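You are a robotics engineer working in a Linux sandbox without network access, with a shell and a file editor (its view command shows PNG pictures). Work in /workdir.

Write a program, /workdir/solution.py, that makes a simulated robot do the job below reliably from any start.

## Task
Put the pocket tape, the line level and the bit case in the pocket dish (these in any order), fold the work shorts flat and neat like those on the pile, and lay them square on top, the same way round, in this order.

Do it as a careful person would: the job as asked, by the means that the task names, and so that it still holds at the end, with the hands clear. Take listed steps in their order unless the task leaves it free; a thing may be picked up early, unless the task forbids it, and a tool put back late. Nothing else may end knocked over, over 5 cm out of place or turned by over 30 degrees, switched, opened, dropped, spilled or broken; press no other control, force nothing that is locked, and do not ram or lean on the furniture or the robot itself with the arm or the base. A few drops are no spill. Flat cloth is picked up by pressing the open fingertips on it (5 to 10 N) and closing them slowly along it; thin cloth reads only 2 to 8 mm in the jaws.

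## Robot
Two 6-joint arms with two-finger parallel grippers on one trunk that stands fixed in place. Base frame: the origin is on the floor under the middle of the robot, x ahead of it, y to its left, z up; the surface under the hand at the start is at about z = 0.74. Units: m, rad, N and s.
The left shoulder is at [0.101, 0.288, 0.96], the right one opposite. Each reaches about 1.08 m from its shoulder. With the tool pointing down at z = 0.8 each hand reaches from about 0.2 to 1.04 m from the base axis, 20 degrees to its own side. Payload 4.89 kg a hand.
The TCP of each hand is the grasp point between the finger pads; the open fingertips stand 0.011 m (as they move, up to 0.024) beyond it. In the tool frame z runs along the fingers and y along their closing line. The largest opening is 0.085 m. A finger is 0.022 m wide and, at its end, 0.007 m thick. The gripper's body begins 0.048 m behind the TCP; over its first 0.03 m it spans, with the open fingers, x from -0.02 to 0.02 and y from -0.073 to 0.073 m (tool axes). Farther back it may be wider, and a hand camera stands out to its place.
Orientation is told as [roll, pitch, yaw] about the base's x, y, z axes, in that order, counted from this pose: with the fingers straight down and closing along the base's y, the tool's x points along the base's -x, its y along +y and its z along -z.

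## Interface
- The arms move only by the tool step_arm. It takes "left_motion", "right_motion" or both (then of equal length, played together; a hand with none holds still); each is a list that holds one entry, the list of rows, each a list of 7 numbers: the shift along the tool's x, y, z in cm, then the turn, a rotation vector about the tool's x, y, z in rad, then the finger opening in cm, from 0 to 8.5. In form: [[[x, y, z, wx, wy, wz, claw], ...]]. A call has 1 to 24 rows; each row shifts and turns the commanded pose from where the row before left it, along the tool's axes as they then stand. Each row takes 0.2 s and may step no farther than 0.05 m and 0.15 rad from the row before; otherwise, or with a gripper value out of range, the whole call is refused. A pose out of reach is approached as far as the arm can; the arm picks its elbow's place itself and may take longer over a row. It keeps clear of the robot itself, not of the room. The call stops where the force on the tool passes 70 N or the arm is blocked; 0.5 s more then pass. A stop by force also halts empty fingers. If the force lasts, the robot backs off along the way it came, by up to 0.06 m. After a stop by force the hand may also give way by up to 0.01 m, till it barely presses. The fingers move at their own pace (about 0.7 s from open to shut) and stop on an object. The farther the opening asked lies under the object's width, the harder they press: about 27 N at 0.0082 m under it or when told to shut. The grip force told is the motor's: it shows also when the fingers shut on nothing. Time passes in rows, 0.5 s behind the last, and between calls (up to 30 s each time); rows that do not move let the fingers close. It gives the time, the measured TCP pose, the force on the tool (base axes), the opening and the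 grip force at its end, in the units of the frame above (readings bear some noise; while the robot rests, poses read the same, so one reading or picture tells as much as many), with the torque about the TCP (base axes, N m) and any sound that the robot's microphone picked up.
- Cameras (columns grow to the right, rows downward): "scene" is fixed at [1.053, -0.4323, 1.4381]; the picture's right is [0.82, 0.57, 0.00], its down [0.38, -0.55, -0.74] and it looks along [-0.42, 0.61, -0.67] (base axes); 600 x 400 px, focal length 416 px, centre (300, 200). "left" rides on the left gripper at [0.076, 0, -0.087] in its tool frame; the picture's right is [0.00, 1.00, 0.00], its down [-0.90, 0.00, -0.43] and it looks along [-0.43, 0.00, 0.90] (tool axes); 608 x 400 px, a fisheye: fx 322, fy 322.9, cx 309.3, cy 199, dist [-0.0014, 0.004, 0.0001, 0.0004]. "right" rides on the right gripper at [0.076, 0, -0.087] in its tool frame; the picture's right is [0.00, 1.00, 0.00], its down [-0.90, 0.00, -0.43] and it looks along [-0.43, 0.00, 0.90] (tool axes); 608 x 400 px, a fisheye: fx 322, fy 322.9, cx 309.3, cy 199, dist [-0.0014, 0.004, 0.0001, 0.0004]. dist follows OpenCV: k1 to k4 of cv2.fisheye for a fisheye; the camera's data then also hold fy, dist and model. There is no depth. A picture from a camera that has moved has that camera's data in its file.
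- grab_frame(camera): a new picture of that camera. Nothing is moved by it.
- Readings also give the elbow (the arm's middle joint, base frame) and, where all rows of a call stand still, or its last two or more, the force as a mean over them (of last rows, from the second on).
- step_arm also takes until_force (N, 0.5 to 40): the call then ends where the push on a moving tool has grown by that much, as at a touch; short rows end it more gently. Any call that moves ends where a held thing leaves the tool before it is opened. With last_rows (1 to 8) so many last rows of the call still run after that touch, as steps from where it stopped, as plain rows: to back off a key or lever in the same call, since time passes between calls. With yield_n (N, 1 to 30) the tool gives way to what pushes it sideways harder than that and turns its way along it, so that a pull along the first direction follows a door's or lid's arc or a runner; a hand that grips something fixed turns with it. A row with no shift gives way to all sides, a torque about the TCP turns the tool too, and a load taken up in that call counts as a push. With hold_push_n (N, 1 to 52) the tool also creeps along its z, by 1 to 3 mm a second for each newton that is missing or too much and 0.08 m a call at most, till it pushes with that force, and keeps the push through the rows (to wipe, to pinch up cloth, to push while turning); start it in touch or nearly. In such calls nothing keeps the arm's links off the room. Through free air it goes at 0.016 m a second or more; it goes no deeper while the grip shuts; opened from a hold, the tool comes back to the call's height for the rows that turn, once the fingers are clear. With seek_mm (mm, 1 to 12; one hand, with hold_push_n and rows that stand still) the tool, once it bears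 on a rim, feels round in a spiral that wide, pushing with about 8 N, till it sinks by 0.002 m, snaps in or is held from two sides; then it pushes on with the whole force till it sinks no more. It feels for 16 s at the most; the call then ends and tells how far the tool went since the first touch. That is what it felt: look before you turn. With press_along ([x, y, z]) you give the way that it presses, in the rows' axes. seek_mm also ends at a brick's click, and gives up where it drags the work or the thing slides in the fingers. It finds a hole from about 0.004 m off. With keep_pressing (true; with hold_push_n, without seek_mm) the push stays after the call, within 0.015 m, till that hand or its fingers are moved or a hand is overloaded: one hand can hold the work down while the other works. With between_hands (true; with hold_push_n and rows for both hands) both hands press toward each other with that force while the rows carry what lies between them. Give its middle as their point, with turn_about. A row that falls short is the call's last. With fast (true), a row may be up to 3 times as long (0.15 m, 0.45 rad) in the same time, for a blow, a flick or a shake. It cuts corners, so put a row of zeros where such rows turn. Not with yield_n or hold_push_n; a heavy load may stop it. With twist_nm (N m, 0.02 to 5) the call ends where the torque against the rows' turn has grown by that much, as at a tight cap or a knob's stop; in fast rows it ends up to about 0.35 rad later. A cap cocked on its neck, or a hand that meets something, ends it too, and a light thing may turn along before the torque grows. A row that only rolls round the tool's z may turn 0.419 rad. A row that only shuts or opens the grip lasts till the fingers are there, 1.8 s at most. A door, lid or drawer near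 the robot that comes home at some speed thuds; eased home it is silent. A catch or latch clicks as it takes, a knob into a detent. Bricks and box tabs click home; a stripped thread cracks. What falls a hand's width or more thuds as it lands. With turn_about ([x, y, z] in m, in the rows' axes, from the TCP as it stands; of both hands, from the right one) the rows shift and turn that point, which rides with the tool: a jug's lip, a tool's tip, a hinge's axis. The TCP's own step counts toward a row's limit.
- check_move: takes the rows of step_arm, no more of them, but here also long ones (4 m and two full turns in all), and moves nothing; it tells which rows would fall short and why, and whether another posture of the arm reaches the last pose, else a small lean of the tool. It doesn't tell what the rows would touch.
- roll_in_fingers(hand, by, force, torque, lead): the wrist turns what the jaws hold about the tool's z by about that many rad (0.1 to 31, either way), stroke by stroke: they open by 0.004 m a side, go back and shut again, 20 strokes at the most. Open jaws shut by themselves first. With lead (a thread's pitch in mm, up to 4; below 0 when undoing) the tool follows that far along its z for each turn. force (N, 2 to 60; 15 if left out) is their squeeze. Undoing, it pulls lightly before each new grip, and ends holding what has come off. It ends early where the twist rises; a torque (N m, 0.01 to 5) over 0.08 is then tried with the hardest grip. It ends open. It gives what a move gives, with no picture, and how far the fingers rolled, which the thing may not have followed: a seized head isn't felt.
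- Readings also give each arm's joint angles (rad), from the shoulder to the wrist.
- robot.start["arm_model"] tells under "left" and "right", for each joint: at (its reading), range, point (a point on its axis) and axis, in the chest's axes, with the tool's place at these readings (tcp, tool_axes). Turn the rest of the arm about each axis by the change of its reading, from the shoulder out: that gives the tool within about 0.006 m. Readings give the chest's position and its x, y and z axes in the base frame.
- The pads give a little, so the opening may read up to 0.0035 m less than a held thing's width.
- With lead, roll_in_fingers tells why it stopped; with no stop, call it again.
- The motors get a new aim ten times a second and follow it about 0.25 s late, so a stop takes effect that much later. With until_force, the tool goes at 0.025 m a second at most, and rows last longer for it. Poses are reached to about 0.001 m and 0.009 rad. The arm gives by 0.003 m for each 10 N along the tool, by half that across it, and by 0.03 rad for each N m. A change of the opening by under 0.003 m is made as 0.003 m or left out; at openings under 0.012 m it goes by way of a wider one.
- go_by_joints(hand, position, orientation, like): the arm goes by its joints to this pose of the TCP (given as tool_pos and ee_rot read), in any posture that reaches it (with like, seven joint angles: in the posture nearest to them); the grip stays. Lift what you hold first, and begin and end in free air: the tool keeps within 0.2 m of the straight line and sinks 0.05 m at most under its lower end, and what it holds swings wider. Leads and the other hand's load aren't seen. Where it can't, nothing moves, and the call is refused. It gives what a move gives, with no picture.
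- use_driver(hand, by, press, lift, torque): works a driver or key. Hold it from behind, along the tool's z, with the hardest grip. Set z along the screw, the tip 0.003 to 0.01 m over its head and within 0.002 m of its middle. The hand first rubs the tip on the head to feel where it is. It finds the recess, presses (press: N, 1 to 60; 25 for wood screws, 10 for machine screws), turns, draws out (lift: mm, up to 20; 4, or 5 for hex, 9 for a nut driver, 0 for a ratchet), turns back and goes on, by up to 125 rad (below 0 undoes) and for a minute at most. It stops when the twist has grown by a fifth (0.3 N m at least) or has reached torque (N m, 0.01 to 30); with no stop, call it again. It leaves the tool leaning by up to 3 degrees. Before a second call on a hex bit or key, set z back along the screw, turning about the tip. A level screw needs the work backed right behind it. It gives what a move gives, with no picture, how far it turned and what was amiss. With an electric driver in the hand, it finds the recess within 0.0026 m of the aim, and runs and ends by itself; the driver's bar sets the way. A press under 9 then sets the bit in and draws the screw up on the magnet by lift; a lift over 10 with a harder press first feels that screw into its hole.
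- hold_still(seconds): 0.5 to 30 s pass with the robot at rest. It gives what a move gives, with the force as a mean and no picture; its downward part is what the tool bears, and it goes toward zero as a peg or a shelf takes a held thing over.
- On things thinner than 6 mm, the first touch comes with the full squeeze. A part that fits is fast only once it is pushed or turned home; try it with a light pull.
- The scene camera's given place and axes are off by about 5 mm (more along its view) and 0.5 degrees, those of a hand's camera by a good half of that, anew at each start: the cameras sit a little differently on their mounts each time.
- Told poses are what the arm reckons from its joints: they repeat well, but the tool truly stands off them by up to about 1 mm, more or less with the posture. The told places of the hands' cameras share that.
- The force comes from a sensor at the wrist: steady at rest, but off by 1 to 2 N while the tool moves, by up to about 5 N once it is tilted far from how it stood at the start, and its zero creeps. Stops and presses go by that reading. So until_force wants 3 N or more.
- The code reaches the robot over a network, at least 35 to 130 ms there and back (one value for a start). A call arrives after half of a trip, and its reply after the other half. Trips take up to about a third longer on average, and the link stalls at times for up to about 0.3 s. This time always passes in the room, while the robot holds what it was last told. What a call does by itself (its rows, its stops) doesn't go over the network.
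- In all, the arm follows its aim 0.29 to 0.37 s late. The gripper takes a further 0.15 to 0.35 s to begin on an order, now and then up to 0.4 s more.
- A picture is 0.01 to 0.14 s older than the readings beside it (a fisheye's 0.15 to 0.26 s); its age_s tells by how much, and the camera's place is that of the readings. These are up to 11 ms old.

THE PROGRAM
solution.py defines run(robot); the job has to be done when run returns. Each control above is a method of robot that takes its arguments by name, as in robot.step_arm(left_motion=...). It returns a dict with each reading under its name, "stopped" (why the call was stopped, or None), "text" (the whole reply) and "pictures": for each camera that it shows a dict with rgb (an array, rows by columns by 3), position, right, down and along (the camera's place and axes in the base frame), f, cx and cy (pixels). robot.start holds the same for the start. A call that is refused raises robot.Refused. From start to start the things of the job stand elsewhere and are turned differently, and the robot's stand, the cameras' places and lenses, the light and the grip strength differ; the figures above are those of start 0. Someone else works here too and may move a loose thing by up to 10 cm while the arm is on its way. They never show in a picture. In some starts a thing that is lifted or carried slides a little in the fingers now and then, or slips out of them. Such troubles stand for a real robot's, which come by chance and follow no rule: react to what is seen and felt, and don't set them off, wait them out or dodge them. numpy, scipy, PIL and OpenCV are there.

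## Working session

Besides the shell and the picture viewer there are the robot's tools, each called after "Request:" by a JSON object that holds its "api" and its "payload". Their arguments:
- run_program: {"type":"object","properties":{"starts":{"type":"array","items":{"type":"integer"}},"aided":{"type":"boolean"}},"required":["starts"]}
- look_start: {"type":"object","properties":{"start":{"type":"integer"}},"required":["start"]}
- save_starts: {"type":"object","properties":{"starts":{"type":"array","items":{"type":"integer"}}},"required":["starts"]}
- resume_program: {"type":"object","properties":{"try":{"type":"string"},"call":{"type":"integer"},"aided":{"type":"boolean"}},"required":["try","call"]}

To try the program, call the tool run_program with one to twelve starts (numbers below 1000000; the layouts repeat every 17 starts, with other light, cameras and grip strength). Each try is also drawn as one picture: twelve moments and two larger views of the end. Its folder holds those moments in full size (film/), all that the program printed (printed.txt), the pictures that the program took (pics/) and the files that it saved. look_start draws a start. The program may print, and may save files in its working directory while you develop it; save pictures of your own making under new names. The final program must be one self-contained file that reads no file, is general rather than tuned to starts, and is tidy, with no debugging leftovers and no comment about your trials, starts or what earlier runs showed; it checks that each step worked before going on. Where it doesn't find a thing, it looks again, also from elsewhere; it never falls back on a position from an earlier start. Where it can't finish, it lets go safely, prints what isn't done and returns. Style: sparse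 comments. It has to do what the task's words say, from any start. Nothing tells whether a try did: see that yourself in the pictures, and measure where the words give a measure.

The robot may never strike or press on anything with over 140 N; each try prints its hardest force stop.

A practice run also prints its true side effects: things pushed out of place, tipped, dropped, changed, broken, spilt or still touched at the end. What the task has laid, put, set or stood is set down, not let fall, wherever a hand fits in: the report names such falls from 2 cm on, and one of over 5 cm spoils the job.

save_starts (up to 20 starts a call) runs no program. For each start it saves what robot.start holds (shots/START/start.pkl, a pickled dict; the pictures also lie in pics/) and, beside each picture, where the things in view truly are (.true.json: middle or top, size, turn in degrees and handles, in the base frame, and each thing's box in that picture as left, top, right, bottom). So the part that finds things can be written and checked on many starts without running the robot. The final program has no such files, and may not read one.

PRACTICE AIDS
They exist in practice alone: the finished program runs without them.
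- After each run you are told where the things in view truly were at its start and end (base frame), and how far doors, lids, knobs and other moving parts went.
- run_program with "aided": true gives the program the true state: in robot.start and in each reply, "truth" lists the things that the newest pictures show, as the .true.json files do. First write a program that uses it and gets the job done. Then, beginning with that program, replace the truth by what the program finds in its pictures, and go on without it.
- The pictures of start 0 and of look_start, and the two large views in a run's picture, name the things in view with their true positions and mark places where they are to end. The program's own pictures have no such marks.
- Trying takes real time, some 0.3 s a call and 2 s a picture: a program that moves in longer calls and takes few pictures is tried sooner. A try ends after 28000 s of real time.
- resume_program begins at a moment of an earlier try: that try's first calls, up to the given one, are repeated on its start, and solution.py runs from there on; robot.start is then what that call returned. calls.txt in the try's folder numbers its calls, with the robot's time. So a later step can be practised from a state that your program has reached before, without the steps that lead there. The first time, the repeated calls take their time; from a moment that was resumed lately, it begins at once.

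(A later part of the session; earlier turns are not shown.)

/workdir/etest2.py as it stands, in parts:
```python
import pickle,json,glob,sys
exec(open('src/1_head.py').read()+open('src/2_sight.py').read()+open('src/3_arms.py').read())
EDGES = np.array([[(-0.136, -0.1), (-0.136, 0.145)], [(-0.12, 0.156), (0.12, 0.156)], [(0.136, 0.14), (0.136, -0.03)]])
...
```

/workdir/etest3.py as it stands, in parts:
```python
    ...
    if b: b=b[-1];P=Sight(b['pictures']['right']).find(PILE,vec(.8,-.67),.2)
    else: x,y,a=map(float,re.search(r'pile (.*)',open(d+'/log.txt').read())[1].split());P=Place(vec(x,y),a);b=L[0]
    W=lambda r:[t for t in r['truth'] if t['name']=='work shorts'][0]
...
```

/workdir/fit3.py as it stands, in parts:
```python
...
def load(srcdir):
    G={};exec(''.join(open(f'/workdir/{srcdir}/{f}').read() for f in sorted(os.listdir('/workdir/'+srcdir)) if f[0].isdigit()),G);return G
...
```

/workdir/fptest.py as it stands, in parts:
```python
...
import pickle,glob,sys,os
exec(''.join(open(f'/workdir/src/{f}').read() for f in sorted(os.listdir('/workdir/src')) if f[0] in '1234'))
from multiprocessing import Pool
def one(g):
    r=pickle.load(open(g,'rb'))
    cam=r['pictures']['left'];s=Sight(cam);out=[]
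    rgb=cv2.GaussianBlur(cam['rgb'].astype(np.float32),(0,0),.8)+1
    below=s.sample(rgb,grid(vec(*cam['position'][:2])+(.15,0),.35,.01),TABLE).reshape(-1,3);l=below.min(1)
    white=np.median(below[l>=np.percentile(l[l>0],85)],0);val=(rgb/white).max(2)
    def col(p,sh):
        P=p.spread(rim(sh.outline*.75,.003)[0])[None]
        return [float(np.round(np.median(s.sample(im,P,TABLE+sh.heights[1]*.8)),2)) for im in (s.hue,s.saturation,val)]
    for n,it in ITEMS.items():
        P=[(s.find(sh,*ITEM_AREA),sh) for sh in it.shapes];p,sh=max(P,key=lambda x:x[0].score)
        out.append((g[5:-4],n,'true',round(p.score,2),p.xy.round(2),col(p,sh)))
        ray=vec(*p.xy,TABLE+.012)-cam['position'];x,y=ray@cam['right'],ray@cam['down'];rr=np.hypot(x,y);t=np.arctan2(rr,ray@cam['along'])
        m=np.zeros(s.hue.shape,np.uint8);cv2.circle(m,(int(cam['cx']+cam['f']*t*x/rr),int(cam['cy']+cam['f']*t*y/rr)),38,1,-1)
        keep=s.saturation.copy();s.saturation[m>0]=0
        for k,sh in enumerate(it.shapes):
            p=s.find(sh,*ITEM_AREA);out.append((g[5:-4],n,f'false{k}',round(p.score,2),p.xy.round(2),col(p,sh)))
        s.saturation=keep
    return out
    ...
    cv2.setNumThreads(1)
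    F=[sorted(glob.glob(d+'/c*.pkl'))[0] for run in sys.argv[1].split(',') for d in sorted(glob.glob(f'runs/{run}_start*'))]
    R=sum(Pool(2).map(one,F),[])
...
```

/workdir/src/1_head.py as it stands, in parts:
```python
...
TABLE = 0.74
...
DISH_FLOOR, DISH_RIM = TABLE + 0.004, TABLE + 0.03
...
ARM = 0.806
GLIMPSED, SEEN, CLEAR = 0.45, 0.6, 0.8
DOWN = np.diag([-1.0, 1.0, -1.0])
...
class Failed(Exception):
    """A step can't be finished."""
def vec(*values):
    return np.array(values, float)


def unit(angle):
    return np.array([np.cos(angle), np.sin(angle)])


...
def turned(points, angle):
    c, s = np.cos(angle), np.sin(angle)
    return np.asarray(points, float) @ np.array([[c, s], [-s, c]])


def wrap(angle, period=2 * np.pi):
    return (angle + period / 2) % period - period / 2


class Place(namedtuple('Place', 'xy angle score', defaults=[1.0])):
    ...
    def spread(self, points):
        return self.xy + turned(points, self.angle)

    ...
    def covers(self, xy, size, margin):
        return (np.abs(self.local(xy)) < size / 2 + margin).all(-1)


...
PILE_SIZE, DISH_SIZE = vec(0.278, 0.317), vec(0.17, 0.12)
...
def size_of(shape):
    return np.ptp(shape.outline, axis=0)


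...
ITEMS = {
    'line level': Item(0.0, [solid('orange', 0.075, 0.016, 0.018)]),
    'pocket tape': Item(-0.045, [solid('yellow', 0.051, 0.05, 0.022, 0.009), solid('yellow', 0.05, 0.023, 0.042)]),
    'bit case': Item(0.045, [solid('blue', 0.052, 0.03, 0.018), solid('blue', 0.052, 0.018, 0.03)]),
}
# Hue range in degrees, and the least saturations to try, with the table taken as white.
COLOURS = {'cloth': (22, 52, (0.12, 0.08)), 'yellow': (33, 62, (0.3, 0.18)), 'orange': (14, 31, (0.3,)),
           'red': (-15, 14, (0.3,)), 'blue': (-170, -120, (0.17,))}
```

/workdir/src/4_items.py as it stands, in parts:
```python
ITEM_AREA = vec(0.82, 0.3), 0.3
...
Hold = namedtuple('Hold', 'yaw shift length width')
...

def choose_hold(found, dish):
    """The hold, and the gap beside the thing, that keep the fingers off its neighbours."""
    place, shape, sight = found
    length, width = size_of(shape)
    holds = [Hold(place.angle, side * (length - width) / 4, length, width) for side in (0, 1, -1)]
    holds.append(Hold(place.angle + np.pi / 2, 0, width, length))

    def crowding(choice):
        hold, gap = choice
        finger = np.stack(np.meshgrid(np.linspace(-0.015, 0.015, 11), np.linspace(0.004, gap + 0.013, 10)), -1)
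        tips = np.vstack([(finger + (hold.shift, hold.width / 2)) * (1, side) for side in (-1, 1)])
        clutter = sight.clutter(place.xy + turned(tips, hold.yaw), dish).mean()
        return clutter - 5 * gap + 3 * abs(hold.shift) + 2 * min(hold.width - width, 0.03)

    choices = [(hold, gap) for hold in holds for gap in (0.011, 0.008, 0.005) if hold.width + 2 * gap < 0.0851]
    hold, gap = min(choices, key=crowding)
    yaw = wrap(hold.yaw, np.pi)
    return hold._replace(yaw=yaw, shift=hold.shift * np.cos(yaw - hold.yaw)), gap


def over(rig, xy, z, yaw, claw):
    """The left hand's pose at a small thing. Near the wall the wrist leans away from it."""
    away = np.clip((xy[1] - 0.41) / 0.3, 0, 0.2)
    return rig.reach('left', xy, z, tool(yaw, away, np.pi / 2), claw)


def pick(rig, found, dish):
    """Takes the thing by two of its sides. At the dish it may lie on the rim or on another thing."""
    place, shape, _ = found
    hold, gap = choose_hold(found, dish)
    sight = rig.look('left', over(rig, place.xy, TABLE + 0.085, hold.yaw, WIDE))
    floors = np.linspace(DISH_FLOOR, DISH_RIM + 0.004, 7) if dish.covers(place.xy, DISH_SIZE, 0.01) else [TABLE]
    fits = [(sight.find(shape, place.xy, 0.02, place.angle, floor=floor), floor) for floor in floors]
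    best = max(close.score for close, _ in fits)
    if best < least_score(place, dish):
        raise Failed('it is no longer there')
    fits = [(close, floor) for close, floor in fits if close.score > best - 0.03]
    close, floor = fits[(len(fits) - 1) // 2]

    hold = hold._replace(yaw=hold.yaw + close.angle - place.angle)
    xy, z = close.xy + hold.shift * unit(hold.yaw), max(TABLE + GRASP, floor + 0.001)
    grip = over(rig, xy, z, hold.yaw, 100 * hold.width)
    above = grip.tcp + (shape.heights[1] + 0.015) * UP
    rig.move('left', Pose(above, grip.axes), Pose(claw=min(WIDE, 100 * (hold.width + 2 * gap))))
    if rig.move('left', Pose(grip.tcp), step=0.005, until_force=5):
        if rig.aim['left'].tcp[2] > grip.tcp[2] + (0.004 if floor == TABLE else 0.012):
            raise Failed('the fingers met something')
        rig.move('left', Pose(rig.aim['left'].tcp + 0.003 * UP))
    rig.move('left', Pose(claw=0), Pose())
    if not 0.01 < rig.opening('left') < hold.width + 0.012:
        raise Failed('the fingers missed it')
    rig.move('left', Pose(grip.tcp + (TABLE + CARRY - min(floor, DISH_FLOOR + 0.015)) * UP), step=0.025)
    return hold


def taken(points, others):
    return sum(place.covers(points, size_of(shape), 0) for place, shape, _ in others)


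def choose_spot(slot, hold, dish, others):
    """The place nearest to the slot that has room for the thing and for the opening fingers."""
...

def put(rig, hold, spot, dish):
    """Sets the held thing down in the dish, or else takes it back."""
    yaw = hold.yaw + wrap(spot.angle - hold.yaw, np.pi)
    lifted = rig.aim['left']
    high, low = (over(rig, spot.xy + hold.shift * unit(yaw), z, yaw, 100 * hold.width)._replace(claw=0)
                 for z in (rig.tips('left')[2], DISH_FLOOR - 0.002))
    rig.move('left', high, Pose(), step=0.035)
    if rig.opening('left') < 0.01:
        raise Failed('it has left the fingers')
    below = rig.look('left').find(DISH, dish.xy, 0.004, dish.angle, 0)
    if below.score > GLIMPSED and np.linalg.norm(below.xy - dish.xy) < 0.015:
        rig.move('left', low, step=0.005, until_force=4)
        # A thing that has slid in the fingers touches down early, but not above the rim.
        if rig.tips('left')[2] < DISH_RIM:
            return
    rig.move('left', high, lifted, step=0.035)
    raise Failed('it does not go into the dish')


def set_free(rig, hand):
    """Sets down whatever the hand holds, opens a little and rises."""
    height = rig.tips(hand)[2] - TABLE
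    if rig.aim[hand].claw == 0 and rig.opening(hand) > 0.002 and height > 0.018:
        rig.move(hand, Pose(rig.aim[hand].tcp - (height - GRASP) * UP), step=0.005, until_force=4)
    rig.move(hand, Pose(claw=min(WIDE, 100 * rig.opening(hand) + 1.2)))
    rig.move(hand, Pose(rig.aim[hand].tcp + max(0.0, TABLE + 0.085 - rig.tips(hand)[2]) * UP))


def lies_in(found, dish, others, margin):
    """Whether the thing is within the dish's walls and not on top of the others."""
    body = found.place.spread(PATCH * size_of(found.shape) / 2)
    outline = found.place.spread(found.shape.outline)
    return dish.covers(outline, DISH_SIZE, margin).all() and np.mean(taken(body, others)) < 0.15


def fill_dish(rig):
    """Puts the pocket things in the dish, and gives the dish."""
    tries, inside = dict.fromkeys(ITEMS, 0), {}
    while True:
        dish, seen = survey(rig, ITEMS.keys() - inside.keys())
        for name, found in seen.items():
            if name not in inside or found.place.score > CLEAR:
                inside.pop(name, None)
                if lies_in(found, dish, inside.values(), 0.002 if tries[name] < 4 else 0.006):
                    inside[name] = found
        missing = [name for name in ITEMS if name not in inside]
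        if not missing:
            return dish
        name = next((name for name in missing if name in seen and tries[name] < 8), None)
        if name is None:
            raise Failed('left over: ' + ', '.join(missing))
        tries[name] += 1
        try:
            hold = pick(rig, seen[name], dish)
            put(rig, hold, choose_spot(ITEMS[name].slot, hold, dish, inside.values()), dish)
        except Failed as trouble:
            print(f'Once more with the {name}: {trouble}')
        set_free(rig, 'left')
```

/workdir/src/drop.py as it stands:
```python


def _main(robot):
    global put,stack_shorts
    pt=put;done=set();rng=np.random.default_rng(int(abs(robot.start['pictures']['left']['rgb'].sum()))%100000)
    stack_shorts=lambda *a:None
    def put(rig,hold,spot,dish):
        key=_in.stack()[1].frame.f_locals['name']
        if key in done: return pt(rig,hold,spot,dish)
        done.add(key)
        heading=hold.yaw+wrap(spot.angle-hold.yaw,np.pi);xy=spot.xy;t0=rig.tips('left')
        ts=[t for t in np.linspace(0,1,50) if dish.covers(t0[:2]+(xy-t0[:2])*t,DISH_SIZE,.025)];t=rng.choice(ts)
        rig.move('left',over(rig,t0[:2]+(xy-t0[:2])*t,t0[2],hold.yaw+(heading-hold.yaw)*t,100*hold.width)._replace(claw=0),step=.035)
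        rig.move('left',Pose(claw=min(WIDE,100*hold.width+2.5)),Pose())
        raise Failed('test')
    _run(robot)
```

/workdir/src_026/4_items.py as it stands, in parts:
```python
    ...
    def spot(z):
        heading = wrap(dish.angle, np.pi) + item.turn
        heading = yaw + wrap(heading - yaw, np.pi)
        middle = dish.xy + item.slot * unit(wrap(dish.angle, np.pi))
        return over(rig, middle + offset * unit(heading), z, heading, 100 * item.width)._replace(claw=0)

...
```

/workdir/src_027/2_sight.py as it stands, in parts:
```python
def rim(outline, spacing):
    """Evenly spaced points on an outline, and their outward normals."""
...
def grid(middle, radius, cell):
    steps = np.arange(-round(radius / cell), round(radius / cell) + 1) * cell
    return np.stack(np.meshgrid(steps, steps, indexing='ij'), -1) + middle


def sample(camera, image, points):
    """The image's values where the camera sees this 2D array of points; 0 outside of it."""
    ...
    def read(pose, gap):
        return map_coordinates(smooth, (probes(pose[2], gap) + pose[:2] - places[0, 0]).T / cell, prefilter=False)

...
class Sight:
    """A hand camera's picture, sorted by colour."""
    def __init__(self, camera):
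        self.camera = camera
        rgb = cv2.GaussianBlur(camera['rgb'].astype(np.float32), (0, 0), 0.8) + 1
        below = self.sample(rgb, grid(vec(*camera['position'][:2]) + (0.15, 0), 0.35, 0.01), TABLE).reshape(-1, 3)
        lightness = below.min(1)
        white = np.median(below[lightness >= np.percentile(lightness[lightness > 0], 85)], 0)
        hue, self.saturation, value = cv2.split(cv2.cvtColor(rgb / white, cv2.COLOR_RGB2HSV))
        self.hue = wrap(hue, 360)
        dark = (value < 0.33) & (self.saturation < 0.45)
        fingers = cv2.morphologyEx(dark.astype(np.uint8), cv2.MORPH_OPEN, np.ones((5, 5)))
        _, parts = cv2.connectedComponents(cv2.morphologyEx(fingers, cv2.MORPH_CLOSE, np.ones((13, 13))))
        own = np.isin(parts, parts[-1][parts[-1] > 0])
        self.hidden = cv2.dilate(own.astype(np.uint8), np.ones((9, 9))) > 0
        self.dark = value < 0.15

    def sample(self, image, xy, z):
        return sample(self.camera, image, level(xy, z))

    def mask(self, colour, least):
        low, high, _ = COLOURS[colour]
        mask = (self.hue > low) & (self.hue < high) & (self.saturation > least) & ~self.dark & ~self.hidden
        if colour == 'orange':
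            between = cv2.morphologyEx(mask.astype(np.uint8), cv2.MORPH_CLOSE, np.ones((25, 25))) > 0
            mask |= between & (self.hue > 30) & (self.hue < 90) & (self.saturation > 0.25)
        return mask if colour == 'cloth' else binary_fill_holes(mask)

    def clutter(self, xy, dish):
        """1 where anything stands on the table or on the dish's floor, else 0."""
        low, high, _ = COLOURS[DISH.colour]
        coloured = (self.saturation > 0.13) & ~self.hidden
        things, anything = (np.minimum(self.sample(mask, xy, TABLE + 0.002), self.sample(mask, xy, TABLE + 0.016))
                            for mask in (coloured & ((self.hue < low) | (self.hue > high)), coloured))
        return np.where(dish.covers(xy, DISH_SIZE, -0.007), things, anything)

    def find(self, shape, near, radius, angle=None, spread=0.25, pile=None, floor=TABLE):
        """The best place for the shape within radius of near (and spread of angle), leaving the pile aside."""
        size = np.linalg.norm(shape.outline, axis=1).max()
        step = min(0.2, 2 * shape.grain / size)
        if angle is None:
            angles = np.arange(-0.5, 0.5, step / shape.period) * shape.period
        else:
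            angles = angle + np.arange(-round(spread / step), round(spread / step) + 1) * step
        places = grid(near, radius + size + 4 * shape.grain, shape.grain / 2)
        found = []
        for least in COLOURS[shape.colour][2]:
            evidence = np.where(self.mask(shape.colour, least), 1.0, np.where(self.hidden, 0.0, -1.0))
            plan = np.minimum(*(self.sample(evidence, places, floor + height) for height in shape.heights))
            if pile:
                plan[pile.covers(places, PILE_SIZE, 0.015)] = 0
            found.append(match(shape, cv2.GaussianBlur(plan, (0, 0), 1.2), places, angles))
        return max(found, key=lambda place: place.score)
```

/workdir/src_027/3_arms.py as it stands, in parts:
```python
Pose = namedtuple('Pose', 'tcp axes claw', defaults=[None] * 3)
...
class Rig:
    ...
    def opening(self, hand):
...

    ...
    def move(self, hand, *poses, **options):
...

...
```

```bash
cd /workdir && python3 - <<'E'
p='src/2_sight.py';s=open(p).read()
a=s.index("    def clutter(");b=s.index("    def find(")
s=s[:a]+s[b:]
s=s.replace('''        self.hue = wrap(hue, 360)
''','''        self.hue, self.chroma = wrap(hue, 360), self.saturation * value
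''')
s=s.replace('''        mask = (self.hue > low) & (self.hue < high) & (self.saturation > least) & ~self.dark & ~self.hidden
''','''        mask = (self.hue > low) & (self.hue < high) & (self.saturation > least) & ~self.dark & ~self.hidden
        if colour == 'yellow':
            mask &= self.chroma > 0.17
''')
open(p,'w').write(s)
p='src/1_head.py';s=open(p).read()
s=s.replace("GLIMPSED, SEEN, CLEAR = 0.45, 0.6, 0.8","GLIMPSED, SEEN, CLEAR = 0.5, 0.6, 0.8").replace("'yellow': (33, 62,","'yellow': (35, 62,")
open(p,'w').write(s)

p='src/4_items.py';s=open(p).read()
a=s.index("def choose_hold");b=s.index("def over(")
s=s[:a]+'''def taken(points, others, margin=0.0):
    return sum(place.covers(points, size_of(shape), margin) for place, shape, _ in others)


def choose_hold(found, dish, others):
    """The hold, and the gap beside the thing, that keep the fingers off its neighbours."""
    place, shape, sight = found
    length, width = size_of(shape)
    holds = [Hold(place.angle, side * max(0.006, (length - width) / 4), length, width) for side in (0, 1, -1)]
    holds.append(Hold(place.angle + np.pi / 2, 0, width, length))
    cloth = sight.mask('cloth', 0.12) & (sight.saturation < 0.45)

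    def crowding(choice):
        hold, gap = choice
        finger = np.stack(np.meshgrid(np.linspace(-0.015, 0.015, 16), np.linspace(0, gap + 0.011, 12)), -1)
        tips = np.vstack([(finger + (hold.shift, hold.width / 2)) * (1, side) for side in (-1, 1)])
        tips = place.xy + turned(tips, hold.yaw)
        wall = dish.covers(tips, DISH_SIZE, 0.002) & ~dish.covers(tips, DISH_SIZE, -0.006)
        clutter = 4 * wall + 2 * taken(tips, others, 0.002) + 0.5 * sight.sample(cloth, tips, TABLE + 0.004)
        return clutter.mean() - 5 * gap + 3 * abs(hold.shift) + 2 * min(hold.width - width, 0.03)

    choices = [(hold, gap) for hold in holds for gap in (0.011, 0.008, 0.005) if hold.width + 2 * gap < 0.0851]
    hold, gap = min(choices, key=crowding)
    yaw = wrap(hold.yaw, np.pi)
    return hold._replace(yaw=yaw, shift=hold.shift * np.cos(yaw - hold.yaw)), gap


'''+s[b:]
s=s.replace('''def taken(points, others):
    return sum(place.covers(points, size_of(shape), 0) for place, shape, _ in others)


''','')
s=s.replace("def pick(rig, found, dish):","def pick(rig, found, dish, others):").replace("choose_hold(found, dish)\n","choose_hold(found, dish, others)\n")
a=s.index("def put(");b=s.index("def set_free")
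s=s[:a]+'''def put(rig, hold, spot):
    """Sets the held thing down in the dish, or else takes it back."""
    yaw = hold.yaw + wrap(spot.angle - hold.yaw, np.pi)
    lifted = rig.aim['left']
    high, low = (over(rig, spot.xy + hold.shift * unit(yaw), z, yaw, 100 * hold.width)._replace(claw=0)
                 for z in (rig.tips('left')[2], DISH_FLOOR - 0.002))
    rig.move('left', high, Pose(), step=0.035)
    if rig.opening('left') < 0.01:
        raise Failed('it has left the fingers')
    rig.move('left', low, step=0.005, until_force=4)
    # A thing that has slid in the fingers touches down early, but not as high as the rim.
    if rig.tips('left')[2] > DISH_RIM - 0.003:
        rig.move('left', high, lifted, step=0.035)
        raise Failed('it does not go into the dish')


'''+s[b:]
s=s.replace('''            if name not in inside or found.place.score > CLEAR:
                inside.pop(name, None)
                if lies_in(found, dish, inside.values(), 0.002 if tries[name] < 4 else 0.006):
                    inside[name] = found
''','''            settled = inside.pop(name, None) or tries[name] >= 4
            if lies_in(found, dish, *(((), 0.006) if settled else (inside.values(), 0.002))):
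                inside[name] = found
''')
s=s.replace('''            hold = pick(rig, seen[name], dish)
            put(rig, hold, choose_spot(ITEMS[name].slot, hold, dish, inside.values()), dish)
''','''            hold = pick(rig, seen[name], dish, [found for other, found in seen.items() if other != name])
            put(rig, hold, choose_spot(ITEMS[name].slot, hold, dish, inside.values()))
''')
open(p,'w').write(s)
p='src/drop.py';s=open(p).read()
s=s.replace("def put(rig,hold,spot,dish):","def put(rig,hold,spot):").replace("key=_in.stack()[1].frame.f_locals['name']","L=_in.stack()[1].frame.f_locals;key=L['name'];dish=L['dish']").replace("pt(rig,hold,spot,dish)","pt(rig,hold,spot)")
open(p,'w').write(s)
E
python3 fptest.py 012,013,016,026,028 | grep -A12 "pocket tape"; python3 otest.py 028 | cut -c1-200
```

```text
pocket tape 48 score 0.99 
 [[38.41 39.32 42.46 45.34 46.38]
 [ 0.26  0.29  0.52  0.77  0.81]
 [ 0.96  0.98  1.06  1.1   1.11]]
    026_start42/c003 false1 0.72 [0.67 0.21] [35.209999084472656, 0.2800000011920929, 0.8799999952316284]
    013_start33/c003 false1 0.71 [0.69 0.21] [35.540000915527344, 0.25999999046325684, 0.8399999737739563]
    028_start1/c003 false1 0.7 [0.91 0.07] [35.59000015258789, 0.25, 0.8700000047683716]
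    012_start33/c003 false1 0.66 [0.86 0.11] [35.08000183105469, 0.23999999463558197, 0.8700000047683716]
    028_start10/c003 false1 0.64 [0.94 0.05] [35.470001220703125, 0.23000000417232513, 0.8700000047683716]
    026_start47/c003 false1 0.63 [0.73 0.1 ] [35.06999969482422, 0.27000001072883606, 0.8600000143051147]
    026_start43/c003 false1 0.62 [0.69 0.11] [35.08000183105469, 0.23999999463558197, 0.8799999952316284]
    026_start41/c003 false1 0.54 [0.79 0.09] [34.9900016784668, 0.33000001311302185, 0.8100000023841858]
    016_start33/c003 false1 0.53 [0.96 0.04] [35.470001220703125, 0.23999999463558197, 0.8500000238418579]
line level 79 flat score pct [0.42  0.667 0.775 1.   ] err [ 2.6   5.81 43.2 ] ang [ 0.  2. 37.] alt-flat [0. 0. 0.]
   028_start6/c015 22 0.744 0.789 (1.0, 5.3, -6.0)
   028_start6/c040 21 0.744 0.789 (1.0, 5.1, -5.0)
   028_start6/c052 21 0.744 0.787 (0.96, 6.7, -9.0)
pocket tape 53 flat score pct [0.44 0.76 0.86 1.  ] err [3.6  6.44 7.9 ] ang [1. 4. 7.] alt-flat [-0.31  -0.182 -0.04 ]
   028_start1/c036 160 0.744 0.783 (1.0, 3.7, -1.0) (0.63, 7.4, 0.0)
   028_start11/c040 90 0.74 0.788 (0.58, 7.3, -1.0) (1.0, 1.2, -1.0)
   028_start11/c069 90 0.744 0.792 (0.55, 1.3, -2.0) (0.83, 2.3, 0.0)
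   028_start2/c027 90 0.74 0.793 (0.55, 7.6, -2.0) (1.0, 1.5, 1.0)
   028_start2/c040 90 0.744 0.797 (0.56, 6.7, 20.0) (0.76, 8.8, 15.0)
   028_start2/c067 155 0.744 0.788 (0.98, 8.0, 2.0) (0.71, 4.8, 5.0)
   028_start5/c027 31 0.742 0.794 (1.0, 5.0, 8.0) (0.65, 10.2, 14.0)
   028_start6/c027 49 0.744 0.796 (0.92, 8.6, -4.0) (0.63, 8.4, -38.0)
   028_start6/c040 90 0.744 0.792 (0.42, 12.5, 44.0) (1.0, 6.0, 1.0)
   028_start7/c027 17 0.741 0.785 (1.0, 4.0, 5.0) (0.67, 6.7, 7.0)
   028_start7/c051 16 0.741 0.785 (1.0, 4.3, 4.0) (0.66, 7.1, 8.0)
   028_start7/c075 16 0.741 0.784 (1.0, 2.9, 3.0) (0.68, 6.0, 7.0)
   028_start8/c027 32 0.743 0.794 (0.81, 7.9, -9.0) (0.75, 3.9, 14.0)
   028_start9/c027 90 0.736 0.794 (0.57, 3.1, 0.0) (0.93, 4.9, 3.0)
   028_start9/c040 90 0.74 0.798 (0.48, 4.9, 7.0) (0.5, 6.3, 4.0)
bit case 77 flat score pct [0.34  0.724 0.99  1.   ] err [ 2.3   5.32 11.2 ] ang [0.  1.2 4. ] alt-flat [-0.35  -0.004  0.11 ]
   028_start0/c081 0 0.768 0.786 (1.0, 11.1, -1.0) (0.56, 6.0, -2.0)
   028_start11/c081 12 0.758 0.787 (0.9, 11.6, -4.0) (0.45, 6.6, -5.0)
   028_start11/c089 13 0.758 0.787 (0.93, 11.2, -4.0) (0.44, 6.1, -5.0)
   028_start11/c097 11 0.76 0.789 (0.99, 15.9, 0.0) (0.72, 12.4, 2.0)
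   028_start5/c039 90 0.744 0.774 (0.47, 9.5, 1.0) (0.81, 4.2, 0.0)
   028_start8/c039 90 0.744 0.774 (0.5, 3.7, -1.0) (0.94, 4.7, 0.0)
```

```bash
cd /workdir && python3 - <<'E'
p='src/2_sight.py';s=open(p).read()
s=s.replace("self.hue, self.chroma = wrap(hue, 360), self.saturation * value","self.hue, self.yellowness = wrap(hue, 360), rgb / white @ (0, 1, -1)")
s=s.replace("mask &= self.chroma > 0.17","mask &= self.yellowness > 0.17")
open(p,'w').write(s)
p='src/1_head.py';s=open(p).read()
s=s.replace("'yellow': (35, 62,","'yellow': (34, 62,")
open(p,'w').write(s)
E
python3 fptest.py 012,013,016,026,028 | grep -A12 "pocket tape"; python3 otest.py 028 | cut -c1-200 | grep -A15 "^pocket tape"
```

```text
pocket tape 48 score 0.41 
 [[38.2  39.31 42.41 45.35 46.4 ]
 [ 0.26  0.29  0.52  0.77  0.81]
 [ 0.96  0.98  1.06  1.1   1.11]]
    012_start18/c003 false1 0.48 [0.97 0.12] [32.9900016784668, 0.12999999523162842, 0.25999999046325684]
    012_start23/c003 false1 0.48 [0.97 0.11] [36.43000030517578, 0.12999999523162842, 0.25]
    012_start32/c003 false1 0.48 [0.97 0.12] [35.79999923706055, 0.11999999731779099, 0.23000000417232513]
    013_start2/c003 false0 0.48 [1.   0.52] [31.829999923706055, 0.20999999344348907, 0.3100000023841858]
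    013_start3/c003 false1 0.48 [0.98 0.11] [34.7599983215332, 0.11999999731779099, 0.25999999046325684]
    013_start33/c003 false0 0.48 [1.03 0.51] [50.11000061035156, 0.05000000074505806, 0.3100000023841858]
    016_start11/c003 false1 0.48 [0.98 0.11] [34.029998779296875, 0.12999999523162842, 0.25]
    016_start2/c003 false1 0.48 [0.97 0.13] [33.560001373291016, 0.20999999344348907, 0.3100000023841858]
    016_start33/c003 false0 0.48 [1.03 0.51] [50.689998626708984, 0.05000000074505806, 0.3100000023841858]
pocket tape 53 flat score pct [0.41  0.676 0.9   0.99 ] err [3.1  6.04 7.9 ] ang [ 1.  8. 11.] alt-flat [-0.31 -0.15  0.  ]
   028_start1/c036 160 0.744 0.783 (1.0, 3.6, -2.0) (0.64, 7.5, 0.0)
   028_start11/c040 90 0.74 0.788 (0.55, 8.4, 0.0) (1.0, 1.0, -1.0)
   028_start11/c069 90 0.744 0.792 (0.57, 1.0, -1.0) (0.83, 2.2, 0.0)
   028_start2/c027 90 0.74 0.793 (0.52, 9.3, -2.0) (1.0, 1.8, 0.0)
   028_start2/c040 90 0.744 0.797 (0.53, 9.7, 5.0) (0.73, 9.0, 15.0)
   028_start2/c067 155 0.744 0.788 (0.96, 8.3, 6.0) (0.71, 4.8, 7.0)
   028_start5/c027 31 0.742 0.794 (1.0, 5.0, 7.0) (0.63, 8.0, 10.0)
   028_start6/c027 49 0.744 0.796 (0.9, 9.0, -5.0) (0.63, 8.1, -40.0)
   028_start6/c040 90 0.744 0.792 (0.44, 12.3, 45.0) (1.0, 6.0, 1.0)
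   028_start7/c027 17 0.741 0.785 (1.0, 3.9, 5.0) (0.66, 6.9, 8.0)
   028_start7/c051 16 0.741 0.785 (1.0, 4.2, 4.0) (0.67, 7.1, 9.0)
   028_start7/c075 16 0.741 0.784 (1.0, 3.0, 3.0) (0.67, 6.2, 7.0)
   028_start8/c027 32 0.743 0.794 (0.81, 8.6, -6.0) (0.73, 4.5, 13.0)
   028_start9/c027 90 0.736 0.794 (0.53, 4.3, 0.0) (0.59, 5.8, 3.0)
   028_start9/c040 90 0.74 0.798 (0.53, 3.9, 6.0) (0.53, 5.7, 2.0)
```

```bash
cd /workdir && cat > ytest.py <<'E'
import pickle,glob,sys,os
exec(''.join(open(f'/workdir/src/{f}').read() for f in sorted(os.listdir('/workdir/src')) if f[0] in '1234'))
R=[]
for run in '012,013,016,026,028'.split(','):
  for d in sorted(glob.glob(f'runs/{run}_start*')):
    g=sorted(glob.glob(d+'/c*.pkl'))[0];r=pickle.load(open(g,'rb'));s=Sight(r['pictures']['left'])
    y=s.yellowness.copy();s.yellowness=np.where(s.hue>36.5,y+.06,y);sh=ITEMS['pocket tape'].shapes[0];p=s.find(sh,*ITEM_AREA)
    P=p.spread(rim(sh.outline*.75,.003)[0])[None];C=grid(vec(.8,-.08),.08,.002)
    f=lambda im:np.percentile(s.sample(im,P,.762),[15,50]).round(2).tolist()
    c=lambda im:np.percentile(s.sample(im,C,.745),[50,98]).round(2).tolist()
    R.append((f(y),d[5:],round(p.score,2),'hue',f(s.hue),'val',f(y*60/s.hue/s.saturation),'| cloth',c(y),c(s.hue),c(s.saturation)))
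R.sort()
for r in R[:10]+R[-3:]: print(*r)
print('cloth');R.sort(key=lambda r:-r[-3][1])
for r in R[:5]: print(*r)
R.sort(key=lambda r:-r[-2][1])
for r in R[:5]: print(*r)
E
python3 ytest.py 2>/dev/null | sed 's/\([0-9]\.[0-9][0-9]\)[0-9]*/\1/g'
```

```text
[0.16, 0.18] 013_start9 0.99 hue [37.87, 38.42] val [1.06, 1.07] | cloth [0.11, 0.11] [33.48, 34.4] [0.21, 0.23]
[0.16, 0.18] 028_start9 0.98 hue [37.84, 38.36] val [1.06, 1.07] | cloth [0.11, 0.11] [33.43, 34.38] [0.21, 0.23]
[0.18, 0.19] 026_start39 1.0 hue [38.44, 39.18] val [1.1, 1.1] | cloth [0.1, 0.11] [33.7, 35.43] [0.2, 0.22]
[0.19, 0.22] 028_start1 0.99 hue [38.37, 39.48] val [1.07, 1.08] | cloth [0.11, 0.13] [34.37, 41.38] [0.22, 0.24]
[0.21, 0.22] 013_start3 1.0 hue [39.1, 39.61] val [1.09, 1.1] | cloth [0.1, 0.11] [32.96, 35.45] [0.21, 0.23]
[0.21, 0.22] 028_start5 1.0 hue [38.76, 39.38] val [1.1, 1.1] | cloth [0.12, 0.12] [33.69, 34.93] [0.23, 0.25]
[0.21, 0.23] 028_start3 1.0 hue [39.09, 39.75] val [1.09, 1.1] | cloth [0.1, 0.11] [33.02, 36.03] [0.21, 0.22]
[0.22, 0.23] 026_start43 1.0 hue [38.93, 39.66] val [1.07, 1.08] | cloth [0.12, 0.13] [35.07, 36.98] [0.23, 0.25]
[0.23, 0.24] 026_start38 1.0 hue [40.0, 40.6] val [1.07, 1.07] | cloth [0.1, 0.11] [33.96, 34.96] [0.2, 0.22]
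[0.25, 0.28] 026_start37 1.0 hue [40.17, 41.12] val [1.04, 1.05] | cloth [0.11, 0.12] [33.9, 35.85] [0.21, 0.23]
[0.57, 0.58] 028_start6 1.0 hue [45.13, 45.48] val [0.94, 0.96] | cloth [0.13, 0.14] [33.86, 36.12] [0.28, 0.3]
[0.59, 0.62] 012_start17 1.0 hue [44.93, 45.53] val [1.01, 1.04] | cloth [0.14, 0.15] [33.96, 35.24] [0.27, 0.29]
[0.63, 0.66] 028_start8 1.0 hue [45.56, 46.24] val [1.05, 1.07] | cloth [0.14, 0.15] [34.91, 36.15] [0.3, 0.32]
cloth
[0.48, 0.51] 026_start41 1.0 hue [44.14, 44.4] val [1.02, 1.04] | cloth [0.15, 0.16] [34.95, 36.0] [0.31, 0.33]
[0.55, 0.58] 026_start48 1.0 hue [44.94, 45.38] val [1.02, 1.04] | cloth [0.14, 0.15] [35.54, 37.57] [0.29, 0.31]
[0.59, 0.62] 012_start17 1.0 hue [44.93, 45.53] val [1.01, 1.04] | cloth [0.14, 0.15] [33.96, 35.24] [0.27, 0.29]
[0.63, 0.66] 028_start8 1.0 hue [45.56, 46.24] val [1.05, 1.07] | cloth [0.14, 0.15] [34.91, 36.15] [0.3, 0.32]
[0.32, 0.34] 016_start4 1.0 hue [40.99, 41.37] val [1.09, 1.1] | cloth [0.13, 0.14] [33.56, 34.64] [0.27, 0.28]
[0.19, 0.22] 028_start1 0.99 hue [38.37, 39.48] val [1.07, 1.08] | cloth [0.11, 0.13] [34.37, 41.38] [0.22, 0.24]
[0.46, 0.48] 016_start33 1.0 hue [43.89, 44.26] val [1.01, 1.04] | cloth [0.12, 0.13] [35.5, 38.06] [0.25, 0.27]
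[0.42, 0.44] 026_start46 1.0 hue [43.42, 43.97] val [1.02, 1.03] | cloth [0.13, 0.14] [36.07, 37.66] [0.27, 0.29]
[0.55, 0.58] 026_start48 1.0 hue [44.94, 45.38] val [1.02, 1.04] | cloth [0.14, 0.15] [35.54, 37.57] [0.29, 0.31]
[0.46, 0.47] 013_start33 1.0 hue [43.84, 44.23] val [1.01, 1.04] | cloth [0.12, 0.13] [35.26, 37.57] [0.25, 0.27]
```

```bash
cd /workdir && python3 - <<'E'
p='src/2_sight.py';s=open(p).read()
s=s.replace('''        hue, self.saturation, value = cv2.split(cv2.cvtColor(rgb / white, cv2.COLOR_RGB2HSV))
        self.hue, self.yellowness = wrap(hue, 360), rgb / white @ (0, 1, -1)
''','''        hue, self.saturation, value = cv2.split(cv2.cvtColor(rgb / white, cv2.COLOR_RGB2HSV))
        self.hue = wrap(hue, 360)
        self.vivid = (rgb / white @ (0, 1, -1) > 0.18) | (value > 0.95)
''')
s=s.replace("mask &= self.yellowness > 0.17","mask &= self.vivid")
open(p,'w').write(s)
p='src/1_head.py';s=open(p).read()
s=s.replace("'yellow': (34, 62, (0.3, 0.18))","'yellow': (33, 62, (0.18,))")
open(p,'w').write(s)
E
python3 fptest.py 012,013,016,026,028 | grep -A8 "pocket tape"; python3 otest.py 028 | cut -c1-200 | grep -A15 "^pocket tape"; ls; cat itest.py | head -40
```

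```text
pocket tape 48 score 0.98 
 [[38.36 39.24 42.41 45.34 46.37]
 [ 0.26  0.28  0.52  0.78  0.81]
 [ 0.96  0.98  1.06  1.1   1.11]]
    012_start18/c003 false1 0.48 [0.97 0.12] [32.9900016784668, 0.12999999523162842, 0.25999999046325684]
    012_start23/c003 false1 0.48 [0.97 0.11] [36.43000030517578, 0.12999999523162842, 0.25]
    012_start32/c003 false1 0.48 [0.97 0.12] [35.79999923706055, 0.11999999731779099, 0.23000000417232513]
    013_start2/c003 false0 0.48 [1.   0.52] [31.829999923706055, 0.20999999344348907, 0.3100000023841858]
    013_start3/c003 false1 0.48 [0.98 0.11] [34.7599983215332, 0.11999999731779099, 0.25999999046325684]
pocket tape 53 flat score pct [0.46 0.9  0.94 1.  ] err [3.6 6.1 7.6] ang [ 1.   5.4 10. ] alt-flat [-0.33  -0.256 -0.05 ]
   028_start1/c036 160 0.744 0.783 (1.0, 3.5, -2.0) (0.64, 7.8, -1.0)
   028_start11/c040 90 0.74 0.788 (0.57, 8.5, 1.0) (1.0, 1.1, -1.0)
   028_start11/c069 90 0.744 0.792 (0.58, 0.1, -2.0) (0.84, 2.4, 0.0)
   028_start2/c027 90 0.74 0.793 (0.53, 9.6, -3.0) (1.0, 2.1, 0.0)
   028_start2/c040 90 0.744 0.797 (0.57, 10.3, 2.0) (0.72, 9.0, 15.0)
   028_start2/c067 155 0.744 0.788 (0.97, 8.3, 4.0) (0.7, 4.7, 5.0)
   028_start5/c027 31 0.742 0.794 (1.0, 4.9, 7.0) (0.63, 8.2, 8.0)
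   028_start6/c027 49 0.744 0.796 (0.93, 8.7, -5.0) (0.64, 8.2, -41.0)
   028_start6/c040 90 0.744 0.792 (0.44, 12.4, 44.0) (1.0, 5.9, 1.0)
   028_start7/c027 17 0.741 0.785 (1.0, 4.0, 4.0) (0.66, 7.1, 7.0)
   028_start7/c051 16 0.741 0.785 (1.0, 4.2, 4.0) (0.67, 7.3, 8.0)
   028_start7/c075 16 0.741 0.784 (1.0, 2.9, 4.0) (0.67, 6.4, 6.0)
   028_start8/c027 32 0.743 0.794 (0.83, 8.1, -8.0) (0.72, 4.5, 13.0)
   028_start9/c027 90 0.736 0.794 (0.54, 4.5, 4.0) (0.67, 5.3, 5.0)
   028_start9/c040 90 0.74 0.798 (0.52, 4.5, 7.0) (0.56, 5.3, 2.0)
build.sh
cmp.py
csim.py
cstat.py
dry.py
dry2.py
dtest.py
etest.py
etest2.py
etest3.py
exp1.py
exp2.py
exp3.py
exp4.py
fit.py
fit2.py
fit3.py
fit4.py
fit5.py
fit6.py
fptest.py
fstest.py
ftest.py
ftest2.py
ftest3.py
geo.py
itest.py
kin.py
lib0.py
lib1.py
mont.py
ntest.py
otest.py
pics
ptest.py
runs
shots
show.py
solution.py
src
src_014
src_016
src_026
src_027
src_old1
start0
stest.py
stest2.py
t1.py
ttest.py
v
vw.py
wtest.py
ytest.py
import pickle,json,glob,sys
exec(open('src/1_head.py').read()+open('src/2_sight.py').read())
from geo import project
out=[]
for sid in range(37):
    st=pickle.load(open(f'shots/{sid}/start.pkl','rb'));c=st['pictures']['left'];s=Sight(c)
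    T={t['name']:t for t in json.load(open(f'shots/{sid}/pics/000_left.true.json'))['things']}
    if 'pocket tape' not in T: continue
    t=T['pocket tape'];pts=vec(*t['centre'][:2])+np.array([[unit(a)*.019 for a in np.arange(0,6.28,.3)]])
    if s.sample(s.hidden,pts,.764).mean()>.1: continue
    cl=vec(.7,.0)+grid((0,0),.03,.01)
    o=[]
    for th in(.24,.18,.13):
        COLOURS['yellow']=(33,62,th);p=s.find(ITEMS['pocket tape'].shape,vec(.82,.3),.3);o.append(f"{p.score:.2f}/{np.linalg.norm(p.xy-t['centre'][:2])*1e3:.0f}")
    print(sid,'tape',np.median(s.sample(s.hue,pts,.764)).round(),np.median(s.sample(s.saturation,pts,.764)).round(2),'cloth',np.median(s.sample(s.hue,cl,.744)).round(),np.median(s.sample(s.saturation,cl,.744)).round(2),*o)
```

```bash
cd /workdir && python3 - <<'E'
import pickle,glob,sys,os,re
exec(''.join(open(f'/workdir/src/{f}').read() for f in sorted(os.listdir('/workdir/src')) if f[0] in '1234'))
out=[]
for run in '012,013,016,026,028'.split(','):
  for d in sorted(glob.glob(f'runs/{run}_start*')):
    L=open(d+'/log.txt').read()
    for m in re.finditer(r'(\d+) look left pick.*\n\s+find yellow \[\s*(\S+)\s+(\S+?)\s*\] (\S+) (\S+)',L):
        n,x,y,a,sc=m.groups();s=Sight(pickle.load(open(f'{d}/c{int(n):03d}.pkl','rb'))['pictures']['left'])
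        p=max((s.find(sh,vec(x,y),.02,float(a)) for sh in ITEMS['pocket tape'].shapes),key=lambda p:p.score)
        out.append((round(p.score,2),float(sc),d[5:],n,round(1000*np.linalg.norm(p.xy-vec(x,y)),1)))
out.sort();print(len(out),out[:10],np.percentile([o[-1] for o in out],[50,95,100]))
E
cat etest3.py; for s in 37 38 39 40 41 42 43 44 45 46 47 48; do echo $s $(grep -h swing runs/026_start$s/printed.txt | awk '{print $2"/"$3}') $(grep -h "end\|overhang" runs/026_start$s/printed.txt); done; python3 etest3.py 026
```

```text
75 [(np.float64(0.0), 0.62, '028_start9', '42', np.float64(26.7)), (np.float64(0.74), 0.61, '013_start7', '108', np.float64(11.0)), (np.float64(0.74), 0.62, '013_start7', '72', np.float64(4.5)), (np.float64(0.74), 0.63, '013_start7', '96', np.float64(4.2)), (np.float64(0.75), 0.63, '013_start7', '84', np.float64(4.4)), (np.float64(0.83), 0.84, '028_start6', '29', np.float64(1.4)), (np.float64(0.86), 0.79, '028_start2', '29', np.float64(0.6)), (np.float64(0.87), 0.86, '028_start9', '29', np.float64(0.4)), (np.float64(0.93), 0.99, '026_start43', '18', np.float64(0.7)), (np.float64(0.94), 0.79, '028_start2', '56', np.float64(7.4))] [ 0.7   4.43 26.7 ]
import pickle,json,glob,sys,os,re
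exec(''.join(open(f'/workdir/src/{f}').read() for f in sorted(os.listdir('/workdir/src')) if f[0].isdigit()))
ims=[];f=lambda q:str(tuple(int(round(v)) for v in q)).replace(' ','')
def key(w,T,a=0):
    c=T.local(np.array(w['corners']+w['own_corners']+[w['neck']])[:,:2])*1e3;l=turned(c,-a)
    return c[np.argmax(l@(-1,1))],c[np.argmax(l@(-1,-1))],c[8],c[4],c[5],c[6],c[7]
for d in sorted(sum((glob.glob(f'runs/{a}*') for a in sys.argv[1].split(',')),[]),key=lambda d:(d[:8],int(re.findall(r'\d+',d)[1]))):
    R=[pickle.load(open(g,'rb')) for g in sorted(glob.glob(d+'/c*.pkl'))]
    L=[r for r in R if 'square_up' in r['who'] or r['who'].startswith('look_at_pile<stack')]
    if not L: continue
    b=[r for r in R if r['who'].startswith(('find_pile','look_at_pile<find_pile'))]
    if b: b=b[-1];P=Sight(b['pictures']['right']).find(PILE,vec(.8,-.67),.2)
    else: x,y,a=map(float,re.search(r'pile (.*)',open(d+'/log.txt').read())[1].split());P=Place(vec(x,y),a);b=L[0]
    W=lambda r:[t for t in r['truth'] if t['name']=='work shorts'][0]
    for k,r in enumerate(L):
        s=Sight(r['pictures']['right'])
        msg=f'{d[5:]} {k} pile {P.xy.round(2)} {P.angle:.2f} oh {overhang(s,P):.3f}'
        if r['truth']:
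            t=max([t for t in b['truth'] if t['name']=='folded shorts'],key=lambda t:t['centre'][2]);T=Place(vec(*t['centre'][:2]),np.radians(t['yaw']+90))
            NL,NR,neck,h1,h2,w1,w2=key(W(r),T)
            msg+=f" NL{f(NL)} NR{f(NR)} neck{f(neck)} hem{f(h1)}{f(h2)} waist{f(w1)}{f(w2)} top {W(r)['top_z']} left {bearing(neck-NL):.3f} near {bearing(NL-NR)-np.pi/2:.3f}"
            if len(sys.argv)>2:
              for q in [r for r in R if r['who'].startswith(('lay_on','fold_across'))]:
                tcp,axes,_=q['aim']['right'];g=(tcp+axes[:,2]*.024)[:2];c=np.array(W(q)['corners'])[:,:2]
                nk=vec(*W(q)['neck'][:2]);a=bearing(nk-g)-.72;NL,NR,neck,h1,h2,w1,w2=key(W(q),Place(g,a));a+=bearing(neck-NL)
                NL,NR,neck,h1,h2,w1,w2=key(W(q),Place(g,a))
                msg+=f"\n      grip{f(P.local(g)*1e3)} left {a-P.angle:.3f} NL{f(NL)} NR{f(NR)} neck{f(neck)} hem{f(h1)} waist{f(w1)}"
        print(msg)
        g=grid((0.0,0),.2,.0015)[::-1,::-1];im=np.ascontiguousarray(s.sample(s.camera['rgb'],P.xy+turned(g,P.angle),.784).astype(np.uint8)[:,:,::-1])
        px=lambda q:tuple(int(round(v)) for v in((g[0,0]-P.local(q))/.0015)[::-1])
        cv2.polylines(im,[np.array([px(P.at(*q)) for q in box(.278,.317,0)])],True,(255,0,0),1)
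        cv2.putText(im,d[5:]+f' {k}',(3,12),0,.4,(0,0,255),1);ims.append((k,im))
ims=[i for k,i in sorted(ims,key=lambda a:a[0])]
while len(ims)%6: ims.append(ims[0]*0)
cv2.imwrite('v/a.png',np.vstack([np.hstack(ims[i:i+6]) for i in range(0,len(ims),6)]))
37 0.027/0.332 0.002/0.332 0.01/0.332 0.014/0.331 -0.01/0.332 -0.018/0.332 end [ 0. -0.] 0.85 overhang 0.007
38 0.029/0.341 -0.005/0.341 -0.009/0.344 0.002/0.343 0.009/0.344 0.006/0.341 end [ 0. -0.] 0.84 overhang 0.01
39 0.018/0.339 -0.006/0.339 -0.001/0.341 0.001/0.341 -0.002/0.343 -0.009/0.339 end [ 0. -0.] 0.88 overhang 0.012
40 -0.009/0.331 -0.018/0.334 0.004/0.331 0.012/0.334 0.004/0.332 0.004/0.33 end [-0. 0.] 0.84 overhang 0.003
41 -0.049/0.336 -0.029/0.337 -0.02/0.337 -0.005/0.337 0.003/0.337 -0.004/0.337 end [-0. 0.] 0.96 overhang 0.014
42 0.059/0.335 0.004/0.335 0.014/0.336 0.008/0.335 -0.003/0.337 -0.007/0.334 end [ 0. -0.] 0.82 overhang 0.011
43 0.021/0.334 -0.009/0.334 0.003/0.335 0.009/0.338 -0.01/0.338 0.01/0.339 end [-0. 0.] 0.85 overhang 0.011
44 -0.004/0.335 -0.026/0.335 -0.003/0.335 0.012/0.335 -0.006/0.334 -0.0/0.334 end [-0. 0.] 0.9 overhang 0.013
45 0.065/0.354 0.004/0.353 0.008/0.353 0.005/0.351 0.006/0.352 0.0/0.352 end [-0. 0.] 0.8 overhang 0.021
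46 0.008/0.336 -0.024/0.338 -0.005/0.337 0.004/0.336 0.008/0.337 0.01/0.337 end [-0. 0.] 0.86 overhang 0.01
47 0.044/0.353 -0.001/0.352 0.012/0.352 0.007/0.353 -0.004/0.353 0.002/0.354 end [ 0. -0.] 0.82 overhang 0.019
48 -0.021/0.345 -0.005/0.344 0.004/0.344 0.004/0.344 0.001/0.344 -0.016/0.345 end [ 0. -0.] 0.87 overhang 0.012
026_start37 0 pile [ 0.76 -0.67] 0.15 oh 0.007
026_start38 0 pile [ 0.87 -0.67] 0.03 oh 0.010
026_start39 0 pile [ 0.81 -0.72] 0.08 oh 0.012
026_start40 0 pile [ 0.8  -0.65] 0.13 oh 0.003
026_start41 0 pile [ 0.8  -0.72] -0.30 oh 0.014
026_start42 0 pile [ 0.77 -0.63] 0.21 oh 0.011
026_start43 0 pile [ 0.79 -0.68] 0.03 oh 0.011
026_start44 0 pile [ 0.86 -0.68] 0.06 oh 0.013
026_start45 0 pile [ 0.86 -0.69] 0.17 oh 0.019
026_start46 0 pile [ 0.85 -0.74] -0.07 oh 0.010
026_start47 0 pile [ 0.74 -0.7 ] -0.02 oh 0.019
026_start48 0 pile [ 0.79 -0.73] 0.31 oh 0.012
```

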